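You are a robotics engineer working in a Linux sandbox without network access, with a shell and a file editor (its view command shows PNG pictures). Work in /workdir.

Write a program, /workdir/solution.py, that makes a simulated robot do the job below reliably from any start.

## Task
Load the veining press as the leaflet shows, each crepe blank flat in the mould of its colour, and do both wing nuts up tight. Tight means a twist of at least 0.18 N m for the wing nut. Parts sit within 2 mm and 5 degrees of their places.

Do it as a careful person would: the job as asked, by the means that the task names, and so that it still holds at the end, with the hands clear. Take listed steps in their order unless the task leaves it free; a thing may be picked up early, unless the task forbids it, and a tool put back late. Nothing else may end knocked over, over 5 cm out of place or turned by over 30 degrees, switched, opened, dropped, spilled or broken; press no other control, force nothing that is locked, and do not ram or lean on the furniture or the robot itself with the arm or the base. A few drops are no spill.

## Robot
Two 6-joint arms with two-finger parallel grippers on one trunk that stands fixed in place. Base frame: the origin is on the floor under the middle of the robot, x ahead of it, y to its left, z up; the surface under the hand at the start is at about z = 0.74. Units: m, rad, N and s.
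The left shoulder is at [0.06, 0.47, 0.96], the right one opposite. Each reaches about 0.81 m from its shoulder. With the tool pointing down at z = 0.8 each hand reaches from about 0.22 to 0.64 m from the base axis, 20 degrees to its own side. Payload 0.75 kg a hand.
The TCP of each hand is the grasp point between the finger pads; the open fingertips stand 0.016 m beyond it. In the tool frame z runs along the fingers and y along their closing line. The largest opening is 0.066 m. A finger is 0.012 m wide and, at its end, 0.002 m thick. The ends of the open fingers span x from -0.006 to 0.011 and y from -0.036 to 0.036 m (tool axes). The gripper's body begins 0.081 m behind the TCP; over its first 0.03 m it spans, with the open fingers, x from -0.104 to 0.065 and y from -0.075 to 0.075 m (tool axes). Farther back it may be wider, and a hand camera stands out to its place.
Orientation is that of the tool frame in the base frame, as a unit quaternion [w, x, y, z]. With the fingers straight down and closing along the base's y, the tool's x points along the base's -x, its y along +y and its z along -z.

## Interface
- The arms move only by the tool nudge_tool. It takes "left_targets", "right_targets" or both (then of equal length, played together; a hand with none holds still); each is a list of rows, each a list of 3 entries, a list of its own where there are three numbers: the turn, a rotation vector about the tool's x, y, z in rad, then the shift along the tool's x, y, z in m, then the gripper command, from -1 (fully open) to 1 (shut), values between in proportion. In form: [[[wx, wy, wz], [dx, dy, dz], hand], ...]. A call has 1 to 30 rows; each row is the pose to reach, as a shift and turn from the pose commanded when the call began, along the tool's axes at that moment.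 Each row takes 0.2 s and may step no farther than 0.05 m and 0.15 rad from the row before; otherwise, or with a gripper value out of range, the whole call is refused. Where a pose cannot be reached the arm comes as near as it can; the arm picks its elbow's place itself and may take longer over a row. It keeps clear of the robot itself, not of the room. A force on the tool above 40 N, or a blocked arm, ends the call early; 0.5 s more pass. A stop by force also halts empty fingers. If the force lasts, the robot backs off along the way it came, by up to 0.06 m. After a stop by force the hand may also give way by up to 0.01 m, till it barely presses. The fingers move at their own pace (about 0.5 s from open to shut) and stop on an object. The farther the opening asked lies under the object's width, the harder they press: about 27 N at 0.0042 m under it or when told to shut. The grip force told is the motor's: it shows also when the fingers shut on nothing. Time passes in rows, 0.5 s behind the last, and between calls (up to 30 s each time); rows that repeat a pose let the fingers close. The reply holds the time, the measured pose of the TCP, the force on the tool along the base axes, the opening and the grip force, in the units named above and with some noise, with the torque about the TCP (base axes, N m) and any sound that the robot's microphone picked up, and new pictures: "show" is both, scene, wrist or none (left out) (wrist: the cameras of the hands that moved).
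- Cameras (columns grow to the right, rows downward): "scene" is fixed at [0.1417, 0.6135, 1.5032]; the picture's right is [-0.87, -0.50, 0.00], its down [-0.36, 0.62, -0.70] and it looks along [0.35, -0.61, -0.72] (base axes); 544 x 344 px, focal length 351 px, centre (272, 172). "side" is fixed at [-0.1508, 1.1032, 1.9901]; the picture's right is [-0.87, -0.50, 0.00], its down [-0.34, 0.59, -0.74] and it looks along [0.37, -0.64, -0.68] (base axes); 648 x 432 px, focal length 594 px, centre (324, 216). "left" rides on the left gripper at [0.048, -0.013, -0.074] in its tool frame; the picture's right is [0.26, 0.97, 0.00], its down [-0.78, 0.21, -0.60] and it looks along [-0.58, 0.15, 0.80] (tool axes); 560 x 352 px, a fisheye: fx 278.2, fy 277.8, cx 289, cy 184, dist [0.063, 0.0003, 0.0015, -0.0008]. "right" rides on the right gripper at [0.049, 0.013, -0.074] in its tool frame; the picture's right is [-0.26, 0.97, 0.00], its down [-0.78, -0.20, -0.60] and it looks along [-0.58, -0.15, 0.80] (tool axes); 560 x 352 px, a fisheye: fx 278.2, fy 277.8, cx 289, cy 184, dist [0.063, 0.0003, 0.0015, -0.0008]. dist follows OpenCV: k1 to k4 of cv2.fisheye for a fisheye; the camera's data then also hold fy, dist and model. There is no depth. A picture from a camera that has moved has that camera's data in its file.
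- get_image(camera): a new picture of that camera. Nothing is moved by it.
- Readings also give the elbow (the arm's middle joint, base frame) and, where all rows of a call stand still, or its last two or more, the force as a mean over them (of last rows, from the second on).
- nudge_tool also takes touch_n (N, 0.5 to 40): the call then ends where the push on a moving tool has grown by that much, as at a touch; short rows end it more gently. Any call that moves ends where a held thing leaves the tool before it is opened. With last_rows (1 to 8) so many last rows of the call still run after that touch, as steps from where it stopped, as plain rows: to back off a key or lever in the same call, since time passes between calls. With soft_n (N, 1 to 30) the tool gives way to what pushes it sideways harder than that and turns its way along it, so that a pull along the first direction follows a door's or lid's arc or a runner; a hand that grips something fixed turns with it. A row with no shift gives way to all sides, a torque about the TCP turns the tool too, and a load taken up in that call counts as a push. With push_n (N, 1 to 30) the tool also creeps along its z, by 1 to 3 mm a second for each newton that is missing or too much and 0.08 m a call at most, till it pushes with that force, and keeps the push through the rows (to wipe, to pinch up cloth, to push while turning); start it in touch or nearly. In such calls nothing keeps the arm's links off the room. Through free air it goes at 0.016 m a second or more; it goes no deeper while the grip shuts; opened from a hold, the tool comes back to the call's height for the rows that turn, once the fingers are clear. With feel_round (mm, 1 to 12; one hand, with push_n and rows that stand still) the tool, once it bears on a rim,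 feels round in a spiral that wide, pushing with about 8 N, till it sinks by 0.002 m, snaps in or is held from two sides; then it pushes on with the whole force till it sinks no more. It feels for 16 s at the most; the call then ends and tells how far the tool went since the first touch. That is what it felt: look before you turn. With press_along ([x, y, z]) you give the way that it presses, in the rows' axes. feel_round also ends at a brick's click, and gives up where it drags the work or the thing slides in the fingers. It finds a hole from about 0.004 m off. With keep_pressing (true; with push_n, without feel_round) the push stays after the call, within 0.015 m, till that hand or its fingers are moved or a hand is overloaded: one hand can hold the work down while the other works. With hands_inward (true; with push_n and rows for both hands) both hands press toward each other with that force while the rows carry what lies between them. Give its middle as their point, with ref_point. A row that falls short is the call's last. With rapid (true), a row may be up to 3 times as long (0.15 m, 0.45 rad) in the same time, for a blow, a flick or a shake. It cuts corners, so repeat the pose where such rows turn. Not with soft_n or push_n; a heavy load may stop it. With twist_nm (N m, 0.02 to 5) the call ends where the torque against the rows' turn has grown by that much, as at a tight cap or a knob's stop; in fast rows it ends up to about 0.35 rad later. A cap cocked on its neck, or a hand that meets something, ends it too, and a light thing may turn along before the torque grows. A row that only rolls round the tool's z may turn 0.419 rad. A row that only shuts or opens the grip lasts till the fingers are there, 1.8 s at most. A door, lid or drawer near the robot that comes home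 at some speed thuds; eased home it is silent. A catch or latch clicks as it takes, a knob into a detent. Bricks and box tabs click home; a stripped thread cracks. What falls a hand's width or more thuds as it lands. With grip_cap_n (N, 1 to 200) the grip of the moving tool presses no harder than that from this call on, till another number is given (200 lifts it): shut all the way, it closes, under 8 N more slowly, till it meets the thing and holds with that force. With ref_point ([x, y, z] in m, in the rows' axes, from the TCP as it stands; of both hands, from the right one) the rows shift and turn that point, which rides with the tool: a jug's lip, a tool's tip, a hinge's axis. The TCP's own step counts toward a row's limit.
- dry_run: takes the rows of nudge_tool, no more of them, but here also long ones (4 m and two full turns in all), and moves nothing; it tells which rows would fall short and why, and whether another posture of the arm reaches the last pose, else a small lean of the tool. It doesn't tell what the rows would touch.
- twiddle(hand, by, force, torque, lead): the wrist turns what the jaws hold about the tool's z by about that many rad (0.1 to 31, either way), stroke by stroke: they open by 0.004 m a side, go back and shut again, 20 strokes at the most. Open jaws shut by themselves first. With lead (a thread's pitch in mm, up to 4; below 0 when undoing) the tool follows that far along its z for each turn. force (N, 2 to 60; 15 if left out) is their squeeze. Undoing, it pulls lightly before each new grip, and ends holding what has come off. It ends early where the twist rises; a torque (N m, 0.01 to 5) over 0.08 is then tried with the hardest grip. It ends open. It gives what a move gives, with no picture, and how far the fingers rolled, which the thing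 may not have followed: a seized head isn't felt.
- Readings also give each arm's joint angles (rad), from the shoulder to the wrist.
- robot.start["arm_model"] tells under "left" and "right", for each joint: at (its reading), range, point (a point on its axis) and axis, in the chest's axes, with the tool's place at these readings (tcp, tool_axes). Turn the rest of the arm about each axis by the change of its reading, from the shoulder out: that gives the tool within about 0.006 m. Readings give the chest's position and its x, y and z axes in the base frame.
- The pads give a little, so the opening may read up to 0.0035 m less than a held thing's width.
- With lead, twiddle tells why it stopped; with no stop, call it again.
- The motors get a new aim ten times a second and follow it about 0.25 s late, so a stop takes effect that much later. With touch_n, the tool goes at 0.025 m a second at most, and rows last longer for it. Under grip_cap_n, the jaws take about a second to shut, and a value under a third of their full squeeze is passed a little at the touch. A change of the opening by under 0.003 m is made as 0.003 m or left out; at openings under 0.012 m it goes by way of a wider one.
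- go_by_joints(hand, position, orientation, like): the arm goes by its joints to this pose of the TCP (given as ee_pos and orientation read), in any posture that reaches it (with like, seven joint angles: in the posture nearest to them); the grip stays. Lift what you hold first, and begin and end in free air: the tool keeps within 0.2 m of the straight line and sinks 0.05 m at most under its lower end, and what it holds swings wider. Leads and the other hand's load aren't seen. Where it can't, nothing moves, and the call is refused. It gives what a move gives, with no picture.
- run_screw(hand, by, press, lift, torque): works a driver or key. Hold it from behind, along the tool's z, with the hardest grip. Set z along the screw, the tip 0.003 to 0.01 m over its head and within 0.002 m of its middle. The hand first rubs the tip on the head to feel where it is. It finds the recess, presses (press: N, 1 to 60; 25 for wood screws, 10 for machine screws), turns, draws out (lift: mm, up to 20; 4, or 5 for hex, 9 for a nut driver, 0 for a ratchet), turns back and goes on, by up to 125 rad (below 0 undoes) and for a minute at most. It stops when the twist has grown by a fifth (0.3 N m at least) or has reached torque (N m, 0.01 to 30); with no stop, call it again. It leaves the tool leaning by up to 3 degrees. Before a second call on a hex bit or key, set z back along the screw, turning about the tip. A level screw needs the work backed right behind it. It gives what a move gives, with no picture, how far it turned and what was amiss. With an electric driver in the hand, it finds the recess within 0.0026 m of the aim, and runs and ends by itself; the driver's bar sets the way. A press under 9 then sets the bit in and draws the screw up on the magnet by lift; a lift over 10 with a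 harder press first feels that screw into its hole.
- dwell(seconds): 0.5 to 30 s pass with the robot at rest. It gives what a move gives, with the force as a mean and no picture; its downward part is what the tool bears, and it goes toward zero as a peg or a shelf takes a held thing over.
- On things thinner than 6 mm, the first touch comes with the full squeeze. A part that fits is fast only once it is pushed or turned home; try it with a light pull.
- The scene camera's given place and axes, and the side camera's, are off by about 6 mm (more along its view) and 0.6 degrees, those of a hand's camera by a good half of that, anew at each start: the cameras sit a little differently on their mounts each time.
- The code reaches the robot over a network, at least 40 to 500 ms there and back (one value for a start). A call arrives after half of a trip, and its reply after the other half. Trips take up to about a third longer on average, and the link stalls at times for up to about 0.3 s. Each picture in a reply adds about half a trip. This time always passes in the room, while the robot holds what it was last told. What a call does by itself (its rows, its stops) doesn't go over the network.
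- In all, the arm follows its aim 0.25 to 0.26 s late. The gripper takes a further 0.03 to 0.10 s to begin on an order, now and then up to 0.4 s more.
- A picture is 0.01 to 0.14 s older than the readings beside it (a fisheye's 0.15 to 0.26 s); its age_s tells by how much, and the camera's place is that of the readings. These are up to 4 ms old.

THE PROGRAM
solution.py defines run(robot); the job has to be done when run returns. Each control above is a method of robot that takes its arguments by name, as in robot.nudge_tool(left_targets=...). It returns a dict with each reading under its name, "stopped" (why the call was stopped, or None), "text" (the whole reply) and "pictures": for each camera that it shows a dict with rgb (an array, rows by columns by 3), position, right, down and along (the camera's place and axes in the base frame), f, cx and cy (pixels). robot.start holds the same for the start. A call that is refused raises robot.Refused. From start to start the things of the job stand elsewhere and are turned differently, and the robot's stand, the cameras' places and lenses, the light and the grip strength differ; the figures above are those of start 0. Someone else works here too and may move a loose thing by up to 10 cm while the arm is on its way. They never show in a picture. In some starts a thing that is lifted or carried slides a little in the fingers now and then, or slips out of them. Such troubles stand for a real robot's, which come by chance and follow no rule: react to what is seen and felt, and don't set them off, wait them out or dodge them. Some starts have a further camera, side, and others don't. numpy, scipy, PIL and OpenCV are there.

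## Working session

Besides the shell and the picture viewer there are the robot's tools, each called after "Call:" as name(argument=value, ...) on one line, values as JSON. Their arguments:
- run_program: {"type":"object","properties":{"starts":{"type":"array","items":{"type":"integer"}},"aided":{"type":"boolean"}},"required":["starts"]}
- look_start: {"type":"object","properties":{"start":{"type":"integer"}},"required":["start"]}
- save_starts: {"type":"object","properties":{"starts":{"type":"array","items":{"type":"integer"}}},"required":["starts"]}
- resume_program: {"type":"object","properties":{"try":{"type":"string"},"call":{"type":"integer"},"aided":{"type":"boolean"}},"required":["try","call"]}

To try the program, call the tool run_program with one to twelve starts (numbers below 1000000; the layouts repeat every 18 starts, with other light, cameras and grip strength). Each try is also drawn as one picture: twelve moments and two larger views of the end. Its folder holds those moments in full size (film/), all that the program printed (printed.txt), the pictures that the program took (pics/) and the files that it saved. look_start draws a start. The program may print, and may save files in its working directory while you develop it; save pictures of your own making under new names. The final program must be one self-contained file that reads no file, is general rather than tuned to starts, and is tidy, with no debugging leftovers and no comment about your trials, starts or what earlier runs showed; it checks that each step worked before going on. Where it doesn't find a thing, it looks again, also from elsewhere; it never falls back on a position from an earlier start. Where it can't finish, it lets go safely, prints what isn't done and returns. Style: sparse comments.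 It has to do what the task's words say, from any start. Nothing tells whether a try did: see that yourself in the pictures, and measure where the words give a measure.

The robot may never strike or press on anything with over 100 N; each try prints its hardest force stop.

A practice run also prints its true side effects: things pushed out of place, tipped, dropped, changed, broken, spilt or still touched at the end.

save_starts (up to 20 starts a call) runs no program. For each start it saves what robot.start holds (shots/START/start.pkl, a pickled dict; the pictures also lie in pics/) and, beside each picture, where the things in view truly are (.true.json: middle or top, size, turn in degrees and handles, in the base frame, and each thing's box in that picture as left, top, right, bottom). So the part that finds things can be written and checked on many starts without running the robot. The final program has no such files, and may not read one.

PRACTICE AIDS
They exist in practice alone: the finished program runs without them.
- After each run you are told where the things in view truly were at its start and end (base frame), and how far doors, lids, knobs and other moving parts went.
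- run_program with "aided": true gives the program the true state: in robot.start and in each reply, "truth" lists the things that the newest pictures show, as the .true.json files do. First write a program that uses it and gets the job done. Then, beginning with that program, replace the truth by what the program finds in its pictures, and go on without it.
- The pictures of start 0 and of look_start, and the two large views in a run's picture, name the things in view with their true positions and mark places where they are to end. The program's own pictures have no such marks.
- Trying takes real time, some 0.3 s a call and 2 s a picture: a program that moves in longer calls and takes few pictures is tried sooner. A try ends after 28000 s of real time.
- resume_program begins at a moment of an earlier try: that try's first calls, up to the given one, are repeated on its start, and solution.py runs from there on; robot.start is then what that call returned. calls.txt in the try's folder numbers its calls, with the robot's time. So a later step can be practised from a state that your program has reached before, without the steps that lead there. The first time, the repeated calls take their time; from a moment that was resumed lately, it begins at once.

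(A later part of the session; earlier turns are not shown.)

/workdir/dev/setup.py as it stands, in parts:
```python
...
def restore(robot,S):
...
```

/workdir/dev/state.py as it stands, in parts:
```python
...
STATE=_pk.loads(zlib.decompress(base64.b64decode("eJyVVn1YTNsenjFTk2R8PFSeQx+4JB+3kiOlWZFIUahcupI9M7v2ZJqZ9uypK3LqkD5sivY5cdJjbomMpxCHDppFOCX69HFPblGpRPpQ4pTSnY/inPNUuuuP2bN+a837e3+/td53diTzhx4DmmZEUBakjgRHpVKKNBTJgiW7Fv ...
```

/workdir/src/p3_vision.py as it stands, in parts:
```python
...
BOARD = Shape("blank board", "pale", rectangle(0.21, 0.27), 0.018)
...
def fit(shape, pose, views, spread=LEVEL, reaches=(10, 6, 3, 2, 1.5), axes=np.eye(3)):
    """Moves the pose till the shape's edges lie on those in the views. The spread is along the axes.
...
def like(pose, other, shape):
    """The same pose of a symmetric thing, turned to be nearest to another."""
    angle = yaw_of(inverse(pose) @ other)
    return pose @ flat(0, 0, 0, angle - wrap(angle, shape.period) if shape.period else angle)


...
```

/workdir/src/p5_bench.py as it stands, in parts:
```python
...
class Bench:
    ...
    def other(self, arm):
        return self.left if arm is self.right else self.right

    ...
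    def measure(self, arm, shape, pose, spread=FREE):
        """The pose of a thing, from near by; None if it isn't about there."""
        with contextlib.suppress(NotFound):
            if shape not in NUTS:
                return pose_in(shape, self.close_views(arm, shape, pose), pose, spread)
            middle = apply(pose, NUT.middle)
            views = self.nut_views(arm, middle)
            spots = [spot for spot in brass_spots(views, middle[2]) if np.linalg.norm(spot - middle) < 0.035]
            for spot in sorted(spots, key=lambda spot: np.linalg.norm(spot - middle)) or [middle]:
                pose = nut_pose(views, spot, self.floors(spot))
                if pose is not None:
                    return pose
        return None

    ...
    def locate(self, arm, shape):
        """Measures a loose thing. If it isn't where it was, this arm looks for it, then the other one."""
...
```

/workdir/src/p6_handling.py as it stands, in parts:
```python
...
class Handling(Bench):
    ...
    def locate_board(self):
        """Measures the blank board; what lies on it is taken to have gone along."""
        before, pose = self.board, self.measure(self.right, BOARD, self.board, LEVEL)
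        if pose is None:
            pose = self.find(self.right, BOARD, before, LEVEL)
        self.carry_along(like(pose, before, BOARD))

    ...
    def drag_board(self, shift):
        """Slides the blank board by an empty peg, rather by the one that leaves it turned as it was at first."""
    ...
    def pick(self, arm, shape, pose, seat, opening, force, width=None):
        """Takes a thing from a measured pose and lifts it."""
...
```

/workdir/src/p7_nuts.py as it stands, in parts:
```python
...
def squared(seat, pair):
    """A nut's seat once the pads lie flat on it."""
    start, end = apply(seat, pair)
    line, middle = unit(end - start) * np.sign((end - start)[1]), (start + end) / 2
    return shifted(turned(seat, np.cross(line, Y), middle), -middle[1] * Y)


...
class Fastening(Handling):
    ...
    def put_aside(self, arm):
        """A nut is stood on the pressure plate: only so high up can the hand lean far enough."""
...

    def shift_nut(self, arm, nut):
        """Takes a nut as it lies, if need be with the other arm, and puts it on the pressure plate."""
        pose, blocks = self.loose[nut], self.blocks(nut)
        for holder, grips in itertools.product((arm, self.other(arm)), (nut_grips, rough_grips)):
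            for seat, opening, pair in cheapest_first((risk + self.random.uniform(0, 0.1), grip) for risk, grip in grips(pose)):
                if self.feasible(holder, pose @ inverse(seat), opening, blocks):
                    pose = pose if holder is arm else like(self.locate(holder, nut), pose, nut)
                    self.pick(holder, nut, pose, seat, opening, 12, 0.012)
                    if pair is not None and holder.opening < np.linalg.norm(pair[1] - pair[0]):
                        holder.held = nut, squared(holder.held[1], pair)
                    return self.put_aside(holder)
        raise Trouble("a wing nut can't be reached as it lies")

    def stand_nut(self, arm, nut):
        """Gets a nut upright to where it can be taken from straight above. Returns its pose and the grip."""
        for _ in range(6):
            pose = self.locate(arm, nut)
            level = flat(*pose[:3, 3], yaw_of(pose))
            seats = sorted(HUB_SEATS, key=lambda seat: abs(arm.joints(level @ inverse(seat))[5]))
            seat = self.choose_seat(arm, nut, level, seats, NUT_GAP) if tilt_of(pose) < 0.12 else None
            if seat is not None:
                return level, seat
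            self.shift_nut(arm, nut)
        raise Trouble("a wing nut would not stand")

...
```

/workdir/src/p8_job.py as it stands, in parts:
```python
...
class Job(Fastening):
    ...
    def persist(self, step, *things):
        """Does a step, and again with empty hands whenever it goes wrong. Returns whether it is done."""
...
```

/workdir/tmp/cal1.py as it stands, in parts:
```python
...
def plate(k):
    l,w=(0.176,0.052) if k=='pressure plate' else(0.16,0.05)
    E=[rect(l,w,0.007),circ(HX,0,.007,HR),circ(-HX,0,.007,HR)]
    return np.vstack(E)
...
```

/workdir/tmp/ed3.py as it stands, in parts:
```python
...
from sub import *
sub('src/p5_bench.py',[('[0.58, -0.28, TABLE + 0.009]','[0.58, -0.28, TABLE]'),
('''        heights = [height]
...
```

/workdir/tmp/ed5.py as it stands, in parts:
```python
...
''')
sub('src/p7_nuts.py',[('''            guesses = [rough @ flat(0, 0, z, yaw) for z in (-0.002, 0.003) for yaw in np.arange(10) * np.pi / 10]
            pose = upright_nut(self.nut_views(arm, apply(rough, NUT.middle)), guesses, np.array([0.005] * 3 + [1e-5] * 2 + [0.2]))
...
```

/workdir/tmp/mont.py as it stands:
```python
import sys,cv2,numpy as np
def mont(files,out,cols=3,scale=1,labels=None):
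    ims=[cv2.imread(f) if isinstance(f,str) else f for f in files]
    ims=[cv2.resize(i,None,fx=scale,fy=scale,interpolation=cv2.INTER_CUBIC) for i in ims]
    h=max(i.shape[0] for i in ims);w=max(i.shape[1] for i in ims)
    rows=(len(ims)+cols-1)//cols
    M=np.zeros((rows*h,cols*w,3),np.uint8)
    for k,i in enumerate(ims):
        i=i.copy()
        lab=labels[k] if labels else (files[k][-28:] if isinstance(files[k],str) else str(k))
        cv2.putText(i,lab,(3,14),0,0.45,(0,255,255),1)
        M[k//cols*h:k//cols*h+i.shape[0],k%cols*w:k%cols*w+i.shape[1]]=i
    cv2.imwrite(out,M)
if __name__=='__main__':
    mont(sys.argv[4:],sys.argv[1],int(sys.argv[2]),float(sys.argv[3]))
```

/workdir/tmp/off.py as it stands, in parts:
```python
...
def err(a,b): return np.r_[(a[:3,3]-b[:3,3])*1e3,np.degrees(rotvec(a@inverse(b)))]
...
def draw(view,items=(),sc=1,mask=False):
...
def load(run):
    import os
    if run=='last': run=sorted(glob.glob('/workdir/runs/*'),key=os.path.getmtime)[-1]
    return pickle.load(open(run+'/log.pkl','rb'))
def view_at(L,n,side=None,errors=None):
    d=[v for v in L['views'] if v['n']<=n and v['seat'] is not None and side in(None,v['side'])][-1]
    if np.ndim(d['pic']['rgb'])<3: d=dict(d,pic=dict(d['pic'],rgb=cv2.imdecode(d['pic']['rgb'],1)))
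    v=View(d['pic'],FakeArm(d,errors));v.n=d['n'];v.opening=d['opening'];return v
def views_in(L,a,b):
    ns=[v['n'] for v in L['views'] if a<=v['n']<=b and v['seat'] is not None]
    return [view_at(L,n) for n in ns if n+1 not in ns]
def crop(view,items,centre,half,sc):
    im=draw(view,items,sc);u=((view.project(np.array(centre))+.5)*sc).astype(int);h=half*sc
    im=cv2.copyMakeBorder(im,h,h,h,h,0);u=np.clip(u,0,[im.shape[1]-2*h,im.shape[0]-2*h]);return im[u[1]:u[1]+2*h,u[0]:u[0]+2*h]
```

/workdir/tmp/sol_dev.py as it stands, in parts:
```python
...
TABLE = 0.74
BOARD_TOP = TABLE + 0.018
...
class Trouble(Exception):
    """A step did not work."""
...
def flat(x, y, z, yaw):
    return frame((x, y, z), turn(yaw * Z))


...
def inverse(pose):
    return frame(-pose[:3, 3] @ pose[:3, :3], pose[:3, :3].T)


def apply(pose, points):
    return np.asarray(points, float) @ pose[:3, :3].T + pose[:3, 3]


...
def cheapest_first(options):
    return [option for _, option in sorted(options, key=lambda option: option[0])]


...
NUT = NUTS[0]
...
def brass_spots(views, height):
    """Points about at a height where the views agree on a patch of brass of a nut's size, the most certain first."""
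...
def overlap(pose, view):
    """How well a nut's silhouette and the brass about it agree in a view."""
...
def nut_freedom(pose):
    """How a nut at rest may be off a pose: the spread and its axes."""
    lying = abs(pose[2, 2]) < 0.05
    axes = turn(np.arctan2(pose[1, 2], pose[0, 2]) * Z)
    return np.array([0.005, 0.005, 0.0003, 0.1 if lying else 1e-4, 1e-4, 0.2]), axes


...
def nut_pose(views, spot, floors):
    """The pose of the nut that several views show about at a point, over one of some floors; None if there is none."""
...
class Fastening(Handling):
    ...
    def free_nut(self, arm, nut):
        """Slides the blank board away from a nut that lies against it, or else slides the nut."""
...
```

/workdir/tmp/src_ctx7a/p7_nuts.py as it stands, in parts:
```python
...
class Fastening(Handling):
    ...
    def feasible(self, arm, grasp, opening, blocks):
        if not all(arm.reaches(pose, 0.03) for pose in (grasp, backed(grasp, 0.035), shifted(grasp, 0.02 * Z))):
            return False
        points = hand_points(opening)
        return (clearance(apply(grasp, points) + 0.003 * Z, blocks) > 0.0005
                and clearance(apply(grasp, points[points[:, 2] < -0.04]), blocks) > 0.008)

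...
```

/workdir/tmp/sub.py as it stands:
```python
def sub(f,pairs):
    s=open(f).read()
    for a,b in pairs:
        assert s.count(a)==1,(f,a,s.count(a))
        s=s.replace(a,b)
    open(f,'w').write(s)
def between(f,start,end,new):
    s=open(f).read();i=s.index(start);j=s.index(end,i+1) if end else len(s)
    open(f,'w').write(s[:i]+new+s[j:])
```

Call:
run_program(starts=[21,27,22,23,24,28,32,33])

```text
start 21: the program ran to its end; ended at 2365 s after 1410 calls; force stops 0; side effects: none; picture: runs/070_start21/film.png
truly, at the start (base frame, m): veining press base middle [0.501, -0.02, 0.788], turned -9.0 degrees; leaf mould middle [0.571, 0.293, 0.773], turned -73.0 degrees; wired leaf blank middle [0.687, -0.331, 0.767], turned -92.0 degrees; petal mould middle [0.426, 0.248, 0.773], turned -73.0 degrees; wired petal blank middle [0.623, -0.329, 0.767], turned -92.0 degrees; cover mould middle [0.644, 0.316, 0.773], turned -73.0 degrees; pressure plate middle [0.499, 0.271, 0.773], turned -73.0 degrees; thick washer middle [0.489, -0.265, 0.767], turned -92.0 degrees; thick washer middle [0.486, -0.385, 0.767], turned -92.0 degrees; wing nut middle [0.619, -0.454, 0.748], turned 7.0 degrees; wing nut middle [0.556, -0.352, 0.766], turned -143.0 degrees; mould board middle [0.535, 0.282, 0.753], turned -73.0 degrees; blank board middle [0.588, -0.328, 0.755], turned -92.0 degrees
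truly, at the end (base frame, m): veining press base middle [0.316, -0.012, 0.788], turned -25.0 degrees; leaf mould middle [0.316, -0.012, 0.769], turned 155.0 degrees; wired leaf blank middle [0.317, -0.012, 0.773], turned -24.0 degrees; petal mould middle [0.316, -0.012, 0.783], turned 155.0 degrees; wired petal blank middle [0.317, -0.013, 0.787], turned -24.0 degrees; cover mould middle [0.316, -0.013, 0.797], turned 155.0 degrees; pressure plate middle [0.316, -0.013, 0.811], turned 155.0 degrees; thick washer middle [0.256, 0.016, 0.819], turned 70.0 degrees; thick washer middle [0.376, -0.04, 0.819], turned 33.0 degrees; wing nut middle [0.256, 0.015, 0.831], turned 2.0 degrees; wing nut middle [0.376, -0.04, 0.831], turned -20.0 degrees; mould board middle [0.535, 0.282, 0.753], turned -73.0 degrees; blank board middle [0.581, -0.325, 0.755], turned -91.0 degrees; yellow t-shirt middle [0.568, 0.568, 0.775], its own corners (two of the hem, then the upper outer ends) [[0.628, 0.593, 0.741], [0.578, 0.546, 0.741], [0.464, 0.58, 0.742], [0.544, 0.608, 0.741]], the middle of its top edge [0.552, 0.589, 0.817], 17% lying open; blue linen napkin middle [0.527, -0.61, 0.76], its own corners [[0.515, -0.612, 0.741], [0.455, -0.666, 0.741], [0.544, -0.642, 0.787], [0.643, -0.587, 0.741]], 16% lying open
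Trouble: a wing nut has tipped in the fingers
Done.

start 27: the program ran to its end; ended at 2227 s after 1267 calls; force stops 0; side effects: none; picture: runs/070_start27/film.png
truly, at the start (base frame, m): veining press base middle [0.526, 0.013, 0.788], turned -151.0 degrees; leaf mould middle [0.56, 0.256, 0.773], turned -96.0 degrees; wired leaf blank middle [0.678, -0.264, 0.767], turned -92.0 degrees; petal mould middle [0.409, 0.273, 0.773], turned -96.0 degrees; wired petal blank middle [0.613, -0.262, 0.767], turned -92.0 degrees; cover mould middle [0.636, 0.248, 0.773], turned -96.0 degrees; pressure plate middle [0.485, 0.264, 0.773], turned -96.0 degrees; thick washer middle [0.48, -0.198, 0.767], turned -92.0 degrees; thick washer middle [0.476, -0.318, 0.767], turned -92.0 degrees; wing nut middle [0.679, -0.136, 0.747], turned -23.0 degrees; wing nut middle [0.556, -0.337, 0.766], turned -55.0 degrees; blank board middle [0.578, -0.261, 0.755], turned -92.0 degrees; mould board middle [0.523, 0.26, 0.753], turned -96.0 degrees
truly, at the end (base frame, m): veining press base middle [0.31, -0.029, 0.788], turned 161.0 degrees; leaf mould middle [0.31, -0.028, 0.769], turned 161.0 degrees; wired leaf blank middle [0.311, -0.029, 0.773], turned -19.0 degrees; petal mould middle [0.31, -0.028, 0.783], turned 161.0 degrees; wired petal blank middle [0.31, -0.028, 0.787], turned -19.0 degrees; cover mould middle [0.31, -0.03, 0.797], turned 161.0 degrees; pressure plate middle [0.311, -0.03, 0.811], turned 161.0 degrees; thick washer middle [0.249, -0.008, 0.819], turned 65.0 degrees; thick washer middle [0.373, -0.051, 0.819], turned 58.0 degrees; wing nut middle [0.373, -0.051, 0.831], turned 166.0 degrees; wing nut middle [0.248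, -0.008, 0.831], turned -18.0 degrees; blue linen napkin middle [0.527, -0.56, 0.76], its own corners [[0.514, -0.562, 0.741], [0.455, -0.616, 0.741], [0.544, -0.592, 0.787], [0.643, -0.537, 0.741]], 16% lying open; mould board middle [0.523, 0.26, 0.753], turned -96.0 degrees; blank board middle [0.573, -0.261, 0.755], turned -87.0 degrees; yellow t-shirt middle [0.568, 0.618, 0.775], its own corners (two of the hem, then the upper outer ends) [[0.628, 0.643, 0.741], [0.578, 0.596, 0.741], [0.464, 0.63, 0.742], [0.544, 0.658, 0.741]], the middle of its top edge [0.553, 0.639, 0.817], 17% lying open
Trouble: the leaf blank is not in the fingers as it was
Trouble: the cover mould is not in the fingers as it was
Trouble: the wing nut is not in the fingers as it was
Done.

start 22: the program ran to its end; ended at 2187 s after 1124 calls; force stops 0; side effects: none; picture: runs/070_start22/film.png
truly, at the start (base frame, m): veining press base middle [0.576, -0.041, 0.788], turned 43.0 degrees; leaf mould middle [0.609, 0.249, 0.773], turned -92.0 degrees; wired leaf blank middle [0.68, -0.314, 0.767], turned -85.0 degrees; petal mould middle [0.457, 0.254, 0.773], turned -92.0 degrees; wired petal blank middle [0.615, -0.319, 0.767], turned -85.0 degrees; cover mould middle [0.685, 0.247, 0.773], turned -92.0 degrees; pressure plate middle [0.533, 0.252, 0.773], turned -92.0 degrees; thick washer middle [0.475, -0.27, 0.767], turned -85.0 degrees; thick washer middle [0.485, -0.389, 0.767], turned -85.0 degrees; wing nut middle [0.602, -0.202, 0.753], turned -124.0 degrees; wing nut middle [0.531, -0.348, 0.766], turned 43.0 degrees; blank board middle [0.58, -0.322, 0.755], turned -85.0 degrees; blue linen napkin middle [0.527, -0.61, 0.76], its own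 corners [[0.514, -0.612, 0.741], [0.455, -0.666, 0.741], [0.544, -0.642, 0.787], [0.643, -0.587, 0.741]], 16% lying open
truly, at the end (base frame, m): veining press base middle [0.305, -0.017, 0.788], turned -21.0 degrees; leaf mould middle [0.305, -0.016, 0.769], turned 159.0 degrees; wired leaf blank middle [0.305, -0.016, 0.773], turned -21.0 degrees; petal mould middle [0.305, -0.017, 0.783], turned 159.0 degrees; wired petal blank middle [0.305, -0.017, 0.787], turned -22.0 degrees; cover mould middle [0.305, -0.017, 0.797], turned 159.0 degrees; pressure plate middle [0.304, -0.018, 0.811], turned 159.0 degrees; thick washer middle [0.244, 0.006, 0.819], turned 73.0 degrees; thick washer middle [0.366, -0.041, 0.819], turned 52.0 degrees; wing nut middle [0.367, -0.041, 0.831], turned -25.0 degrees; wing nut middle [0.244, 0.006, 0.831], turned 5.0 degrees; blank board middle [0.573, -0.322, 0.755], turned -86.0 degrees; yellow t-shirt middle [0.568, 0.568, 0.775], its own corners (two of the hem, then the upper outer ends) [[0.628, 0.593, 0.741], [0.578, 0.546, 0.741], [0.464, 0.58, 0.742], [0.544, 0.608, 0.741]], the middle of its top edge [0.553, 0.589, 0.817], 17% lying open; blue linen napkin middle [0.527, -0.61, 0.76], its own corners [[0.514, -0.612, 0.741], [0.455, -0.666, 0.741], [0.544, -0.642, 0.787], [0.643, -0.587, 0.741]], 16% lying open; mould board middle [0.571, 0.251, 0.753], turned -92.0 degrees
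Done.

start 23: the program ran to its end; ended at 2396 s after 1355 calls; force stops 0; side effects: none; picture: runs/070_start23/film.png
truly, at the start (base frame, m): veining press base middle [0.492, -0.022, 0.788], turned -95.0 degrees; leaf mould middle [0.554, 0.249, 0.773], turned -87.0 degrees; wired leaf blank middle [0.681, -0.3, 0.767], turned -93.0 degrees; petal mould middle [0.402, 0.241, 0.773], turned -87.0 degrees; wired petal blank middle [0.616, -0.297, 0.767], turned -93.0 degrees; cover mould middle [0.63, 0.253, 0.773], turned -87.0 degrees; pressure plate middle [0.478, 0.245, 0.773], turned -87.0 degrees; thick washer middle [0.483, -0.231, 0.767], turned -93.0 degrees; thick washer middle [0.478, -0.351, 0.767], turned -93.0 degrees; wing nut middle [0.598, -0.45, 0.748], turned -142.0 degrees; wing nut middle [0.526, -0.377, 0.766], turned -41.0 degrees; blank board middle [0.581, -0.296, 0.755], turned -93.0 degrees; blue linen napkin middle [0.527, -0.61, 0.76], its own corners [[0.514, -0.612, 0.741], [0.455, -0.666, 0.741], [0.544, -0.642, 0.787], [0.643, -0.587, 0.741]], 16% lying open; mould board middle [0.516, 0.247, 0.753], turned -87.0 degrees
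truly, at the end (base frame, m): veining press base middle [0.316, -0.003, 0.788], turned -33.0 degrees; leaf mould middle [0.317, -0.002, 0.769], turned 147.0 degrees; wired leaf blank middle [0.316, -0.002, 0.773], turned 147.0 degrees; petal mould middle [0.316, -0.002, 0.783], turned 147.0 degrees; cover mould middle [0.316, -0.002, 0.797], turned -33.0 degrees; pressure plate middle [0.316, -0.003, 0.811], turned 147.0 degrees; thick washer middle [0.261, 0.033, 0.819], turned 60.0 degrees; thick washer middle [0.372, -0.039, 0.819], turned 56.0 degrees; wing nut middle [0.261, 0.033, 0.831], turned 88.0 degrees; wing nut middle [0.372, -0.039, 0.831], turned -11.0 degrees; mould board middle [0.516, 0.247, 0.753], turned -87.0 degrees; blank board middle [0.578, -0.296, 0.755], turned -96.0 degrees; blue linen napkin middle [0.527, -0.61, 0.76], its own corners [[0.514, -0.612, 0.741], [0.455, -0.666, 0.741], [0.544, -0.642, 0.787], [0.643, -0.587, 0.741]], 16% lying open; yellow t-shirt middle [0.568, 0.568, 0.775], its own corners (two of the hem, then the upper outer ends) [[0.628, 0.593, 0.741], [0.578, 0.546, 0.741], [0.464, 0.58, 0.742], [0.544, 0.608, 0.741]], the middle of its top edge [0.553, 0.589, 0.817], 17% lying open
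Trouble: the leaf blank is not in the fingers as it was
Done.

start 24: the program ran to its end; ended at 2138 s after 1195 calls; force stops 0; side effects: none; picture: runs/070_start24/film.png
truly, at the start (base frame, m): veining press base middle [0.506, -0.053, 0.788], turned -166.0 degrees; leaf mould middle [0.571, 0.263, 0.773], turned -76.0 degrees; wired leaf blank middle [0.684, -0.303, 0.767], turned -93.0 degrees; petal mould middle [0.424, 0.225, 0.773], turned -76.0 degrees; wired petal blank middle [0.619, -0.3, 0.767], turned -93.0 degrees; cover mould middle [0.645, 0.281, 0.773], turned -76.0 degrees; pressure plate middle [0.497, 0.244, 0.773], turned -76.0 degrees; thick washer middle [0.487, -0.234, 0.767], turned -93.0 degrees; thick washer middle [0.481, -0.354, 0.767], turned -93.0 degrees; wing nut middle [0.615, -0.173, 0.748], turned -40.0 degrees; wing nut middle [0.531, -0.396, 0.766], turned 170.0 degrees; blank board middle [0.584, -0.298, 0.755], turned -93.0 degrees; mould board middle [0.534, 0.253, 0.753], turned -76.0 degrees; blue linen napkin middle [0.527, -0.61, 0.76], its own corners [[0.514, -0.612, 0.741], [0.455, -0.666, 0.741], [0.544, -0.642, 0.787], [0.643, -0.587, 0.741]], 16% lying open
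truly, at the end (base frame, m): veining press base middle [0.315, -0.01, 0.788], turned 160.0 degrees; leaf mould middle [0.315, -0.009, 0.769], turned 160.0 degrees; wired leaf blank middle [0.314, -0.009, 0.773], turned -20.0 degrees; petal mould middle [0.315, -0.009, 0.783], turned 160.0 degrees; wired petal blank middle [0.315, -0.01, 0.787], turned -20.0 degrees; cover mould middle [0.315, -0.01, 0.797], turned 160.0 degrees; pressure plate middle [0.315, -0.011, 0.811], turned 160.0 degrees; thick washer middle [0.253, 0.013, 0.819], turned 58.0 degrees; thick washer middle [0.376, -0.032, 0.819], turned 55.0 degrees; wing nut middle [0.377, -0.032, 0.831], turned -30.0 degrees; wing nut middle [0.253, 0.013, 0.831], turned -1.0 degrees; mould board middle [0.534, 0.253, 0.753], turned -76.0 degrees; yellow t-shirt middle [0.568, 0.568, 0.775], its own corners (two of the hem, then the upper outer ends) [[0.628, 0.593, 0.741], [0.578, 0.546, 0.741], [0.464, 0.58, 0.742], [0.544, 0.608, 0.741]], the middle of its top edge [0.553, 0.589, 0.817], 17% lying open; blue linen napkin middle [0.527, -0.61, 0.76], its own corners [[0.514, -0.612, 0.741], [0.455, -0.666, 0.741], [0.544, -0.642, 0.787], [0.643, -0.587, 0.741]], 16% lying open; blank board middle [0.581, -0.298, 0.755], turned -96.0 degrees
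Trouble: the leaf blank is not in the fingers as it was
Done.

start 28: the program ran to its end; ended at 2115 s after 1104 calls; force stops 0; side effects: none; picture: runs/070_start28/film.png
truly, at the start (base frame, m): veining press base middle [0.612, 0.074, 0.788], turned 66.0 degrees; leaf mould middle [0.555, 0.358, 0.773], turned -109.0 degrees; wired leaf blank middle [0.685, -0.205, 0.767], turned -90.0 degrees; petal mould middle [0.412, 0.408, 0.773], turned -109.0 degrees; wired petal blank middle [0.62, -0.205, 0.767], turned -90.0 degrees; cover mould middle [0.627, 0.333, 0.773], turned -109.0 degrees; pressure plate middle [0.484, 0.383, 0.773], turned -109.0 degrees; thick washer middle [0.485, -0.145, 0.767], turned -90.0 degrees; thick washer middle [0.485, -0.265, 0.767], turned -90.0 degrees; wing nut middle [0.593, -0.347, 0.748], turned -122.0 degrees; wing nut middle [0.55, -0.265, 0.768], turned -90.0 degrees; mould board middle [0.519, 0.371, 0.753], turned -109.0 degrees; blank board middle [0.585, -0.205, 0.755], turned -90.0 degrees
truly, at the end (base frame, m): veining press base middle [0.296, -0.032, 0.788], turned 148.0 degrees; leaf mould middle [0.295, -0.031, 0.769], turned 148.0 degrees; wired leaf blank middle [0.296, -0.031, 0.773], turned 148.0 degrees; petal mould middle [0.296, -0.031, 0.783], turned 148.0 degrees; wired petal blank middle [0.296, -0.031, 0.787], turned 148.0 degrees; cover mould middle [0.296, -0.031, 0.797], turned 148.0 degrees; pressure plate middle [0.296, -0.032, 0.811], turned 148.0 degrees; thick washer middle [0.24, 0.004, 0.819], turned 62.0 degrees; thick washer middle [0.352, -0.067, 0.819], turned 61.0 degrees; wing nut middle [0.352, -0.067, 0.831], turned -7.0 degrees; wing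 nut middle [0.24, 0.003, 0.831], turned 12.0 degrees; mould board middle [0.519, 0.371, 0.753], turned -109.0 degrees; blue linen napkin middle [0.527, -0.51, 0.76], its own corners [[0.515, -0.512, 0.741], [0.455, -0.566, 0.741], [0.544, -0.542, 0.787], [0.643, -0.487, 0.741]], 16% lying open; blank board middle [0.586, -0.208, 0.755], turned -88.0 degrees; yellow t-shirt middle [0.568, 0.668, 0.775], its own corners (two of the hem, then the upper outer ends) [[0.628, 0.693, 0.741], [0.577, 0.646, 0.741], [0.464, 0.68, 0.742], [0.544, 0.708, 0.741]], the middle of its top edge [0.552, 0.689, 0.817], 17% lying open
Done.

start 32: the program ran to its end; ended at 2736 s after 1403 calls; force stops 0; side effects: none; picture: runs/070_start32/film.png
truly, at the start (base frame, m): veining press base middle [0.562, -0.062, 0.788], turned 88.0 degrees; leaf mould middle [0.565, 0.248, 0.773], turned -101.0 degrees; wired leaf blank middle [0.685, -0.305, 0.767], turned -90.0 degrees; petal mould middle [0.416, 0.276, 0.773], turned -101.0 degrees; wired petal blank middle [0.62, -0.305, 0.767], turned -90.0 degrees; cover mould middle [0.64, 0.234, 0.773], turned -101.0 degrees; pressure plate middle [0.491, 0.262, 0.773], turned -101.0 degrees; thick washer middle [0.485, -0.245, 0.767], turned -90.0 degrees; thick washer middle [0.485, -0.365, 0.767], turned -90.0 degrees; wing nut middle [0.521, -0.435, 0.748], turned -18.0 degrees; wing nut middle [0.55, -0.365, 0.768], turned -90.0 degrees; blank board middle [0.585, -0.305, 0.755], turned -90.0 degrees; blue linen napkin middle [0.527, -0.61, 0.76], its own corners [[0.514, -0.612, 0.741], [0.455, -0.666, 0.741], [0.544, -0.642, 0.787], [0.643, -0.587, 0.741]], 16% lying open; mould board middle [0.528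, 0.255, 0.753], turned -101.0 degrees
truly, at the end (base frame, m): veining press base middle [0.304, -0.005, 0.788], turned -19.0 degrees; leaf mould middle [0.305, -0.005, 0.769], turned 162.0 degrees; wired leaf blank middle [0.305, -0.005, 0.773], turned -19.0 degrees; petal mould middle [0.304, -0.004, 0.783], turned 161.0 degrees; wired petal blank middle [0.304, -0.004, 0.787], turned -19.0 degrees; cover mould middle [0.304, -0.004, 0.797], turned 161.0 degrees; pressure plate middle [0.304, -0.004, 0.811], turned 161.0 degrees; thick washer middle [0.241, 0.016, 0.819], turned 59.0 degrees; thick washer middle [0.366, -0.026, 0.819], turned 58.0 degrees; wing nut middle [0.367, -0.026, 0.831], turned -12.0 degrees; wing nut middle [0.242, 0.016, 0.831], turned 4.0 degrees; mould board middle [0.528, 0.255, 0.753], turned -101.0 degrees; yellow t-shirt middle [0.568, 0.568, 0.775], its own corners (two of the hem, then the upper outer ends) [[0.628, 0.593, 0.741], [0.578, 0.546, 0.741], [0.464, 0.58, 0.742], [0.544, 0.608, 0.741]], the middle of its top edge [0.553, 0.589, 0.817], 17% lying open; blank board middle [0.581, -0.305, 0.755], turned -84.0 degrees; blue linen napkin middle [0.527, -0.61, 0.76], its own corners [[0.514, -0.612, 0.741], [0.455, -0.666, 0.741], [0.544, -0.642, 0.787], [0.643, -0.587, 0.741]], 16% lying open
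Trouble: the pressure plate would not go over the studs
Trouble: the pressure plate is no longer where it was
Done.

start 33: the program ran to its end; ended at 2861 s after 1202 calls; force stops 0; side effects: none; picture: runs/070_start33/film.png
truly, at the start (base frame, m): veining press base middle [0.572, 0.102, 0.788], turned 16.0 degrees; leaf mould middle [0.56, 0.353, 0.773], turned -71.0 degrees; wired leaf blank middle [0.685, -0.195, 0.767], turned -87.0 degrees; petal mould middle [0.417, 0.302, 0.773], turned -71.0 degrees; wired petal blank middle [0.62, -0.198, 0.767], turned -87.0 degrees; cover mould middle [0.632, 0.378, 0.773], turned -71.0 degrees; pressure plate middle [0.489, 0.328, 0.773], turned -71.0 degrees; thick washer middle [0.483, -0.145, 0.767], turned -87.0 degrees; thick washer middle [0.488, -0.265, 0.767], turned -87.0 degrees; wing nut middle [0.538, -0.315, 0.752], turned -166.0 degrees; wing nut middle [0.539, -0.238, 0.766], turned -163.0 degrees; blank board middle [0.585, -0.2, 0.755], turned -87.0 degrees
truly, at the end (base frame, m): veining press base middle [0.306, -0.016, 0.788], turned -19.0 degrees; leaf mould middle [0.306, -0.015, 0.769], turned 161.0 degrees; wired leaf blank middle [0.306, -0.016, 0.773], turned -19.0 degrees; petal mould middle [0.306, -0.017, 0.783], turned 161.0 degrees; wired petal blank middle [0.306, -0.017, 0.787], turned -19.0 degrees; cover mould middle [0.306, -0.016, 0.797], turned 161.0 degrees; pressure plate middle [0.305, -0.016, 0.811], turned 161.0 degrees; thick washer middle [0.244, 0.004, 0.819], turned 76.0 degrees; thick washer middle [0.368, -0.038, 0.819], turned 59.0 degrees; wing nut middle [0.541, -0.359, 0.75], turned 169.0 degrees; wing nut middle [0.243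, 0.005, 0.831], turned -7.0 degrees; mould board middle [0.525, 0.34, 0.753], turned -71.0 degrees; blue linen napkin middle [0.527, -0.51, 0.76], its own corners [[0.514, -0.512, 0.741], [0.455, -0.566, 0.741], [0.544, -0.542, 0.787], [0.643, -0.487, 0.741]], 16% lying open; blank board middle [0.504, -0.242, 0.755], turned -95.0 degrees; yellow t-shirt middle [0.568, 0.668, 0.775], its own corners (two of the hem, then the upper outer ends) [[0.628, 0.693, 0.741], [0.578, 0.646, 0.741], [0.464, 0.68, 0.742], [0.544, 0.708, 0.741]], the middle of its top edge [0.553, 0.689, 0.817], 17% lying open
Trouble: the leaf blank is not in the fingers as it was
Trouble: a wing nut can't be reached as it lies
Trouble: the wing nut was not found
Trouble: a wing nut can't be reached as it lies
Trouble: a wing nut can't be reached as it lies
Trouble: a wing nut can't be reached as it lies
Trouble: a wing nut can't be reached as it lies
Trouble: a wing nut can't be reached as it lies
Trouble: a wing nut can't be reached as it lies
Trouble: a wing nut can't be reached as it lies
Trouble: a wing nut can't be reached as it lies
Trouble: a wing nut can't be reached as it lies
Trouble: a wing nut can't be reached as it lies
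Not done: second wing nut, check of the first wing nut, blank board back in its place
```

```bash
cd /workdir; awk 'NR%12==0' tmp/mem.txt | tr '\n' ';'; echo; grep -n 'wing nut\|board' runs/070_start33/dbg.txt | cut -c1-150 | head -40; grep -n -B22 -A8 '!!' runs/070_start32/dbg.txt | cut -c1-150
```

```text
10:08:25 2184 33;10:14:26 2317 33;10:20:26 2551 33;10:26:27 1604 17;
14: 309 #117 measure right wing nut -> (543.4 -247.5 766.5 yaw -163.1 tilt 90.0 roll 0)
15: 309 #117 find right wing nut -> (543.4 -247.5 766.5 yaw -163.1 tilt 90.0 roll 0)
16: 333 #125 measure right wing nut -> (545.2 -322.1 746.9 yaw -165.3 tilt 62.5 roll -31)
17: 333 #125 find right wing nut -> (545.2 -322.1 746.9 yaw -165.3 tilt 62.5 roll -31)
30: 586 #205 measure right blank board -> (586.7 -198.7 740.0 yaw -87.2 tilt 0.0 roll 0)
32: 622 #220 measure right blank board -> (505.1 -241.2 740.0 yaw -94.5 tilt 0.0 roll 0)
33: 635 #224 measure right blank board -> (505.4 -241.3 740.0 yaw -94.4 tilt 0.0 roll 0)
34: 635 #224 == bring_board OK
119:1631 #697 measure right wing nut -> (454.2 -284.5 765.8 yaw -169.5 tilt 90.2 roll -17)
120:1631 #697 pick right wing nut at (454.2 -284.5 765.8 yaw -169.5 tilt 90.2 roll -17) toolz [ 0.29  0.05 -0.96] tooly [ 0.18 -0.98  0.  ] seat [-0.0
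121:1655 #708    held wing nut m 0.87 moved [ 3.08 -0.86  1.04  3.31 -4.52  0.81]
127:1708 #730 measure right wing nut -> (307.0 -16.1 817.5 yaw 9.7 tilt 0.0 roll -0)
128:1708 #730 pick right wing nut at (307.0 -16.1 817.5 yaw 9.7 tilt 0.0 roll 0) toolz [ 0.  0. -1.] tooly [-0.17  0.99  0.  ] seat [ 0.  0. 19.]
131:1748 #747    held wing nut m 0.55 moved [ 0.04  0.   -0.01 -0.   -0.01 -0.31]
151:2077 #917 measure right wing nut -> None
152:2104 #928 measure right wing nut -> (542.5 -357.6 739.7 yaw 168.5 tilt 0.0 roll -0)
153:2104 #928 find right wing nut -> (542.5 -357.6 739.7 yaw 168.5 tilt 0.0 roll -0)
154:2104 #928 !! TROUBLE a wing nut can't be reached as it lies
156:2135 #941 measure right wing nut -> None
157:2159 #950 measure right wing nut -> None
158:2184 #960 measure right wing nut -> None
159:2230 #976 measure right wing nut -> None
160:2275 #990 measure right wing nut -> None
161:2307 #1000 measure right wing nut -> None
162:2334 #1009 measure right wing nut -> None
163:2345 #1011 find right wing nut TROUBLE the wing nut was not found
164:2345 #1011 measure left wing nut -> None
165:2399 #1031 measure left wing nut -> None
166:2447 #1048 measure left wing nut -> None
167:2462 #1052 find left wing nut TROUBLE the wing nut was not found
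168:2462 #1052 !! TROUBLE the wing nut was not found
170:2484 #1063 measure right wing nut -> (542.6 -357.6 739.8 yaw -11.0 tilt 0.0 roll -0)
171:2484 #1063 !! TROUBLE a wing nut can't be reached as it lies
173:2510 #1074 measure right wing nut -> (542.6 -357.6 740.2 yaw 167.7 tilt 0.0 roll -0)
174:2510 #1074 !! TROUBLE a wing nut can't be reached as it lies
176:2538 #1084 measure right wing nut -> (542.5 -357.5 740.0 yaw -11.4 tilt 0.0 roll -0)
177:2538 #1084 !! TROUBLE a wing nut can't be reached as it lies
179:2569 #1095 measure right wing nut -> (542.5 -357.5 740.0 yaw 168.9 tilt 0.0 roll -0)
180:2569 #1095 !! TROUBLE a wing nut can't be reached as it lies
182:2600 #1107 measure right wing nut -> (542.6 -357.7 739.8 yaw 167.8 tilt 0.0 roll 0)
88-1314 #588    hover miss 0.20
89-1343 #605 measure left cover mould -> (309.0 -0.4 790.4 yaw -18.7 tilt 0.3 roll 0)
90-1343 #605 == stack_plate_cover_mould OK
91-1358 #610 measure left pressure plate -> (493.1 258.9 766.1 yaw 79.2 tilt 2.9 roll -0)
92-1358 #610 pick left pressure plate at (493.1 258.9 766.1 yaw 79.2 tilt 2.9 roll -0) toolz [-0.07 -0.09 -0.99] tooly [-0.98  0.19  0.05] seat [ 0.3 
93-1375 #622    held pressure plate m 0.95 moved [ 0.84  0.77 -0.85  2.73 -0.63  0.56]
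94-1375 #622    picked open 51.2 vs plan [ 1.01 -0.14 -0.88  2.95 -0.6   0.54]
95-1383 #624    held pressure plate m 0.93 moved [-1.    0.09  9.87 -2.58  0.93 -1.44]
96-1387 #626 locate_press left (309.4 -1.5 740.0 yaw 161.5 tilt 0.0 roll 0) moved [-0.28 -0.36  0.41] strain -0.004
97-1404 #636    hover miss 0.39
98-1413 #643    hover miss 0.22
99-1424 #652    hover miss 0.14
100-1443 #660 locate_press left (309.4 -1.4 740.0 yaw 161.6 tilt 0.0 roll 0) moved [0.01 0.12 0.11] strain -0.004
101-1451 #663    held pressure plate m 0.93 moved [ 0.89  0.03 -0.11  0.48 -0.54  0.2 ]
102-1462 #672    hover miss 0.38
103-1464 #674    held pressure plate m 0.91 moved [ 0.75 -0.11 -0.34  0.92  3.94  0.02]
104-1482 #689    hover miss 0.85
105-1503 #706    hover miss 0.58
106-1522 #716 locate_press left (309.8 -1.1 740.0 yaw 161.3 tilt 0.0 roll 0) moved [ 0.37  0.34 -0.35] strain -0.004
107-1540 #729    hover miss 0.32
108-1551 #738    hover miss 0.28
109-1572 #755    hover miss 0.25
110:1577 #759 !! TROUBLE the pressure plate would not go over the studs
111-1594 #767 put_aside left -> None
112-1595 #768 recover left -> None
113-1606 #774 measure left pressure plate -> (342.2 428.6 740.0 yaw 30.1 tilt 0.2 roll 0)
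114-1606 #774 pick left pressure plate at (342.2 428.6 740.0 yaw 30.1 tilt 0.0 roll 0) toolz [-0.09 -0.05 -1.  ] tooly [-0.5   0.87  0.  ] seat [-0.21
115:1612 #777 !! TROUBLE the pressure plate is no longer where it was
116-1616 #780 recover left -> None
117-1627 #785 measure left pressure plate -> None
118-1642 #791 measure left pressure plate -> (336.0 485.5 740.5 yaw 31.1 tilt 0.1 roll 0)
119-1642 #791 find left pressure plate -> (336.0 485.5 740.5 yaw 31.1 tilt 0.1 roll 0)
120-1642 #791 pick left pressure plate at (336.0 485.5 740.0 yaw 31.1 tilt 0.0 roll 0) toolz [-0.09 -0.05 -1.  ] tooly [-0.52  0.86  0.  ] seat [-0.21
121-1663 #804    picked open 51.2 vs plan [ 0.52 -0.01 -0.82 -0.11  0.23 -0.16]
122-1675 #808 locate_press left (309.7 -0.7 740.0 yaw 161.6 tilt 0.0 roll -0) moved [-0.06  0.34  0.34] strain -0.003
123-1698 #823    hover miss 0.61
```

```bash
cd /workdir; cat > tmp/s33.py <<'E'
from off import *
L=load('/workdir/runs/070_start33')
p=flat(.5425,-.3576,.74,np.radians(168.5))
ims=[crop(v,[(NUT,p)],p[:3,3]+0.01*Z,70,2) for v in views_in(L,911,917)[-3:]+views_in(L,922,928)[-3:]]
L=load('/workdir/runs/070_start32')
row=[draw(view_at(L,n),[],1) for n in (638,645,757)]
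a=np.hstack(ims);b=np.hstack(row)
cv2.imwrite('/workdir/tmp/a.png',np.vstack([a,b]))
E
cd tmp; python3 s33.py
```

```text
(no output)
```

View /workdir/tmp/a.png

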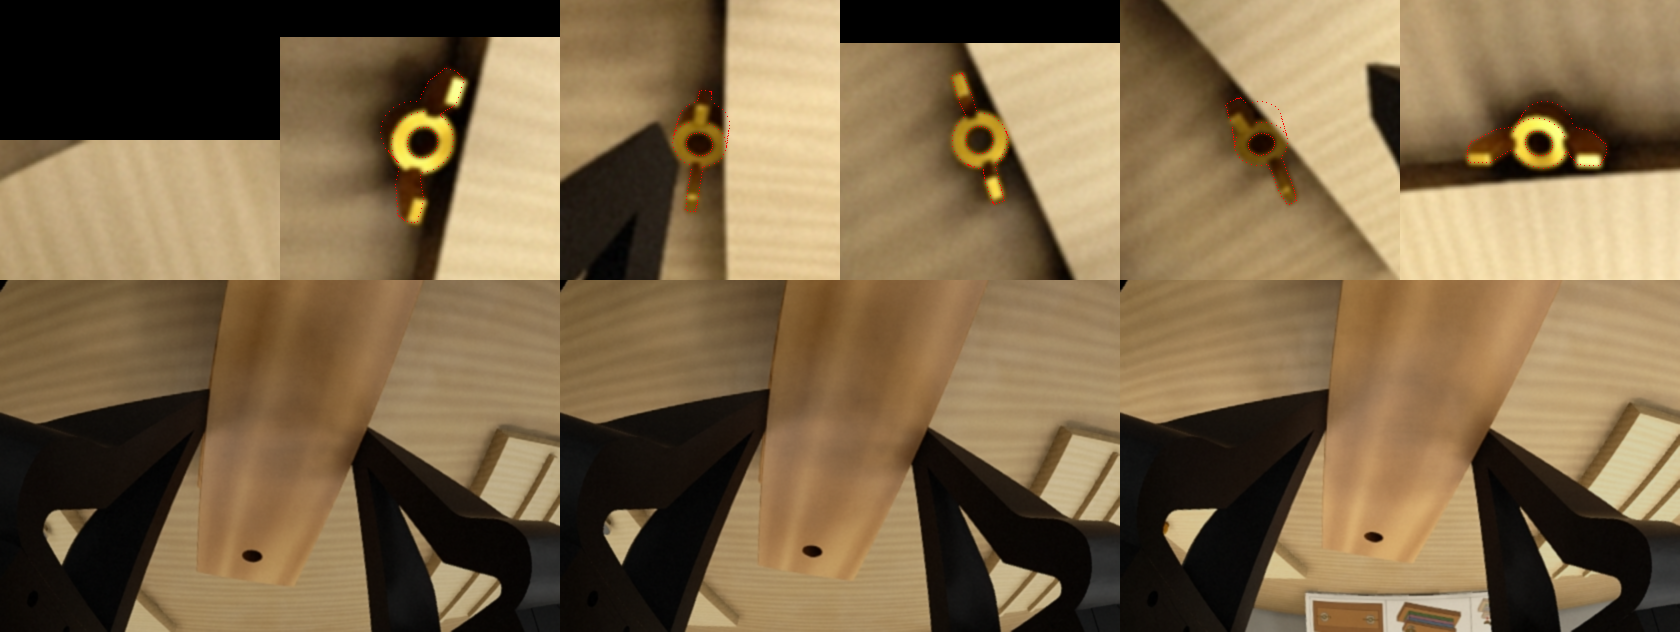

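```bash
cd /workdir; cat > tmp/s33.py <<'E'
from off import *
L=load('/workdir/runs/070_start33')
p=flat(.5425,-.3576,.74,np.radians(168.5));ims=[]
for a,b in((932,941),(945,950),(955,960),(971,976),(1056,1063)):
    vs=views_in(L,a,b)[-3:]
    spots=brass_spots(vs,0.749);print([v.n for v in vs],[s*1e3 for s in spots])
    for spot in [s for s in spots if np.linalg.norm(s-p[:3,3])<.03][:1]+[p[:3,3]+NUT.middle]:
        r=nut_pose(vs,spot,{TABLE,BOARD_TOP});print('  ',None if r is None else err(r,like(p,r,NUT)))
    print('   true:',['%.2f'%x for x in fit(NUT,p,vs,nut_freedom(p)[0],(3,2,1.5))[1:]],[round(overlap(p,v),2) for v in vs])
    ims.append(np.vstack([crop(v,[(NUT,p)],p[:3,3]+0.01*Z,60,2) for v in vs]))
cv2.imwrite('/workdir/tmp/a.png',np.hstack(ims))
E
cd tmp; python3 s33.py
```

```text
[935, 938, 941] [array([ 546.41, -359.95,  749.74])]
   None
   [ 0.2  -0.05 -0.18  0.   -0.   -0.06]
   true: ['0.77', '0.66'] [np.float32(0.81), np.float32(0.73), np.float32(0.52)]
[946, 948, 950] [array([ 544.57, -358.33,  749.95])]
   None
   None
   true: ['0.69', '1.00'] [np.float32(0.66), np.float32(0.71), np.float32(0.27)]
[956, 958, 960] [array([ 544.85, -357.74,  753.2 ])]
   [ 0.2   0.07 -0.05  0.   -0.    0.28]
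   [ 0.12  0.06  0.01  0.   -0.    0.17]
   true: ['0.79', '1.00'] [np.float32(0.68), np.float32(0.65), np.float32(0.63)]
[971, 974, 976] []
   None
   true: ['0.00', '0.00'] [np.float32(0.0), np.float32(0.0), np.float32(0.0)]
[1059, 1061, 1063] []
   [ 0.05  0.01 -0.24  0.    0.    0.57]
   true: ['0.78', '0.76'] [np.float32(0.67), np.float32(0.68), np.float32(0.7)]
```

View /workdir/tmp/a.png

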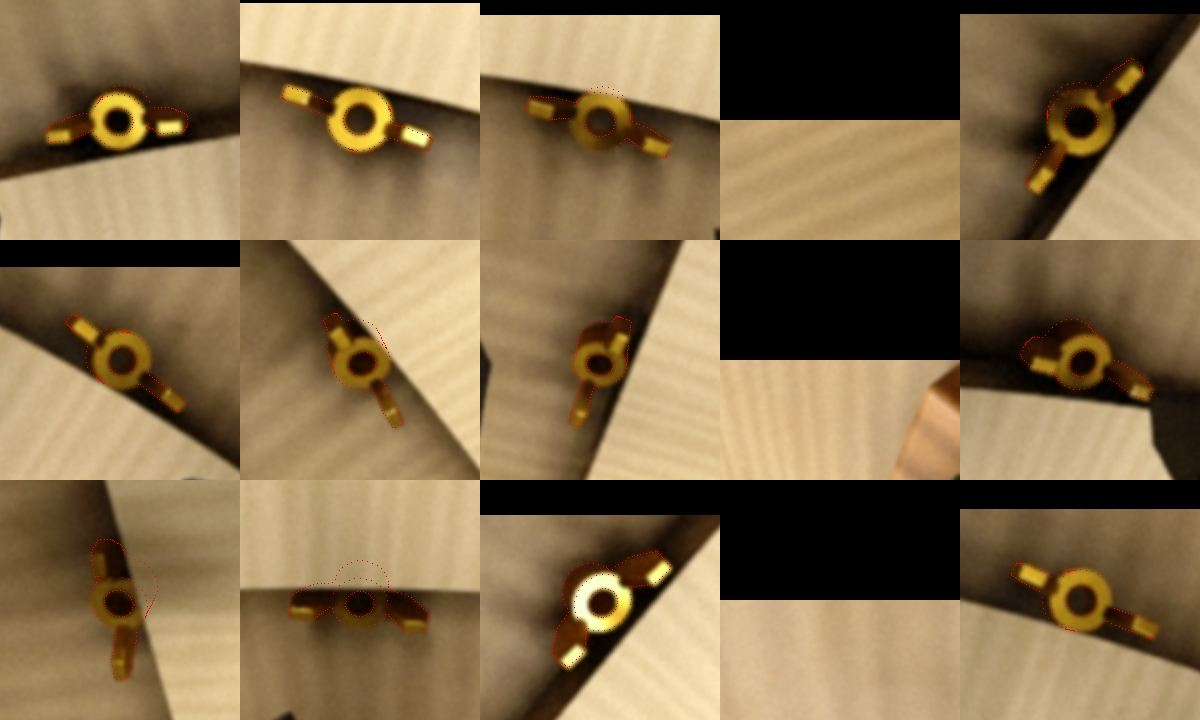

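```bash
cd /workdir; python3 - <<'E'
import sys,re;sys.path.insert(0,'tmp')
from sub import *
sub('src/p5_bench.py',[("key=lambda spot: np.linalg.norm(spot - middle)) or [middle]:","key=lambda spot: np.linalg.norm(spot - middle)) + [middle]:")])
between('src/p7_nuts.py','    def shift_nut(','    def stand_nut(','''    def free_nut(self, nut):
        """Slides the blank board away from a nut that lies against it."""
        self.locate_board()
        middle = apply(inverse(self.board) @ self.loose[nut], NUT.middle)
        beyond = abs(middle[:2]) - [BOARD.length / 2, BOARD.width / 2]
        side = np.argmax(beyond)
        if not 0 < beyond[side] < 0.04:
            raise Trouble("a wing nut can't be reached as it lies")
        self.drag_board(-0.025 * np.sign(middle[side]) * self.board[:3, side])

    def shift_nut(self, arm, nut):
        """Takes a nut as it lies, if need be with the other arm, and puts it on the pressure plate."""
        pose, blocks = self.loose[nut], self.blocks(nut)
        for taker, grips in itertools.product((arm, self.other(arm)), (nut_grips, rough_grips)):
            options = [(risk + self.random.uniform(0, 0.1), grip) for risk, grip in grips(pose)]
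            for seat, opening, pair in cheapest_first(options):
                if self.feasible(taker, pose @ inverse(seat), opening, blocks):
                    pose = pose if taker is arm else like(self.locate(taker, nut), pose, nut)
                    self.pick(taker, nut, pose, seat, opening, 12, 0.012)
                    if pair is not None and taker.opening < np.linalg.norm(pair[1] - pair[0]):
                        taker.held = nut, squared(taker.held[1], pair)
                    return self.put_aside(taker)
        return self.free_nut(nut)

''')
E
cat > dev/e42.py <<'E'
@guarded
def run(robot):
    J=restore(robot,STATE)
    J.persist(J.put_nut,1);J.persist(J.check_nut,0);J.persist(J.return_board);J.persist(J.withdraw)
E
grep -n '== ' runs/070_start33/dbg.txt | tail -4; python3 tmp/emb.py runs/070_start33/put_nut_0.pkl; ./build.sh dev/dbg.py dev/setup.py dev/state.py dev/e42.py;  grep -n -B22 -A3 'tipped' runs/070_start21/dbg.txt | cut -c1-150
```

```text
118:1615 #690 == put_washer_1 OK
150:2058 #908 == put_nut_0 OK
205:2844 #1197 == put_nut_1 FAILED
207:2861 #1202 == withdraw OK
153-1773 #1038 nut_on_stud right -> (255.4 21.7 821.0 yaw -154.9 tilt 0.0 roll 0)
154-1788 #1047    hold [0.42 0.56 0.38] z 821.0 open 15.0 q6 -2.38 hand [ 0.76 -0.2  -0.26] F [-1.0, -2.3, 4.7] idle 0.06
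155-1804 #1064 tighten True [0.08, 0.07, -0.02, 0.02, 0.07, 0.11, 0.24, 0.31, 0.35, 0.4, 0.4, 0.44] idle 0.06
156-1804 #1064 == put_nut_0 OK
157-1817 #1071 measure right wing nut -> (506.0 -363.7 765.6 yaw -146.7 tilt 90.0 roll -18)
158-1817 #1071 pick right wing nut at (506.0 -363.7 765.6 yaw -146.7 tilt 90.0 roll -18) toolz [ 0.25  0.16 -0.96] tooly [-0.55  0.84  0.  ] seat [-0.
159-1832 #1082    held wing nut m 0.91 moved [-0.38  0.78 -0.   -0.   -0.   -6.32]
160-1832 #1082    picked open 11.8 vs plan [ 0.07 -0.01  0.74  0.08  0.23 -6.2 ]
161-1837 #1084    held wing nut m 0.93 moved [ 0.14  0.15 -0.01 -0.   -0.   -4.73]
162-1841 #1086 measure right pressure plate -> (317.9 0.0 804.0 yaw 161.2 tilt 0.0 roll 0)
163-1841 #1086 locate_top right (317.9 0.0 740.0 yaw 161.2 tilt 0.0 roll 0) moved [0.7  1.97 2.72] strain 0.001
164-1841 #1086 setting_down nut (317.9 0.0 821.6 yaw 172.5 tilt 27.0 roll -0) toolz [ 0.11  0.88 -0.45] q [ 0.9   0.57  2.03  2.19  0.69 -1.01]
165-1858 #1095 put_aside right -> None
166-1871 #1102 measure right wing nut -> (314.5 -3.9 817.3 yaw -7.5 tilt 0.0 roll -0)
167-1871 #1102 pick right wing nut at (314.5 -3.9 817.3 yaw -7.5 tilt 0.0 roll 0) toolz [ 0.  0. -1.] tooly [0.13 0.99 0.  ] seat [ 0.  0. 19.]
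168-1888 #1112    held wing nut m 0.66 moved [-0.03 -0.81 -0.   -0.   -0.    0.31]
169-1888 #1112    picked open 15.0 vs plan [-0.05 -0.42 -0.22 -0.01  0.5   0.44]
170-1896 #1116    held wing nut m 0.74 moved [ 2.83  0.62 -3.25 -0.33  4.34  0.12]
171-1896 #1116 locate_press right (317.6 0.8 740.0 yaw 161.2 tilt 0.0 roll 0) moved [-0.27  0.75  0.  ] strain 0.002
172-1908 #1120    held wing nut m 0.57 moved [-0.01 -0.08  0.    0.    0.    0.6 ]
173-1914 #1124    hover miss 0.29
174-1917 #1126    held wing nut m 0.72 moved [-3.37 -0.9   5.88  0.85  6.86  2.39]
175:1917 #1126 !! TROUBLE a wing nut has tipped in the fingers
176-1930 #1132 measure right pressure plate -> (317.6 -0.1 804.0 yaw 161.3 tilt 0.0 roll 0)
177-1930 #1132 locate_top right (317.6 -0.1 740.0 yaw 161.3 tilt 0.0 roll 0) moved [ 0.01 -0.89  0.13] strain 0.001
178-1930 #1132 setting_down nut (317.6 -0.1 818.0 yaw 71.3 tilt 0.0 roll -0) toolz [ 0.05  0.2  -0.98] q [ 1.07  0.63  1.4  -0.02  0.92 -0.27]
```

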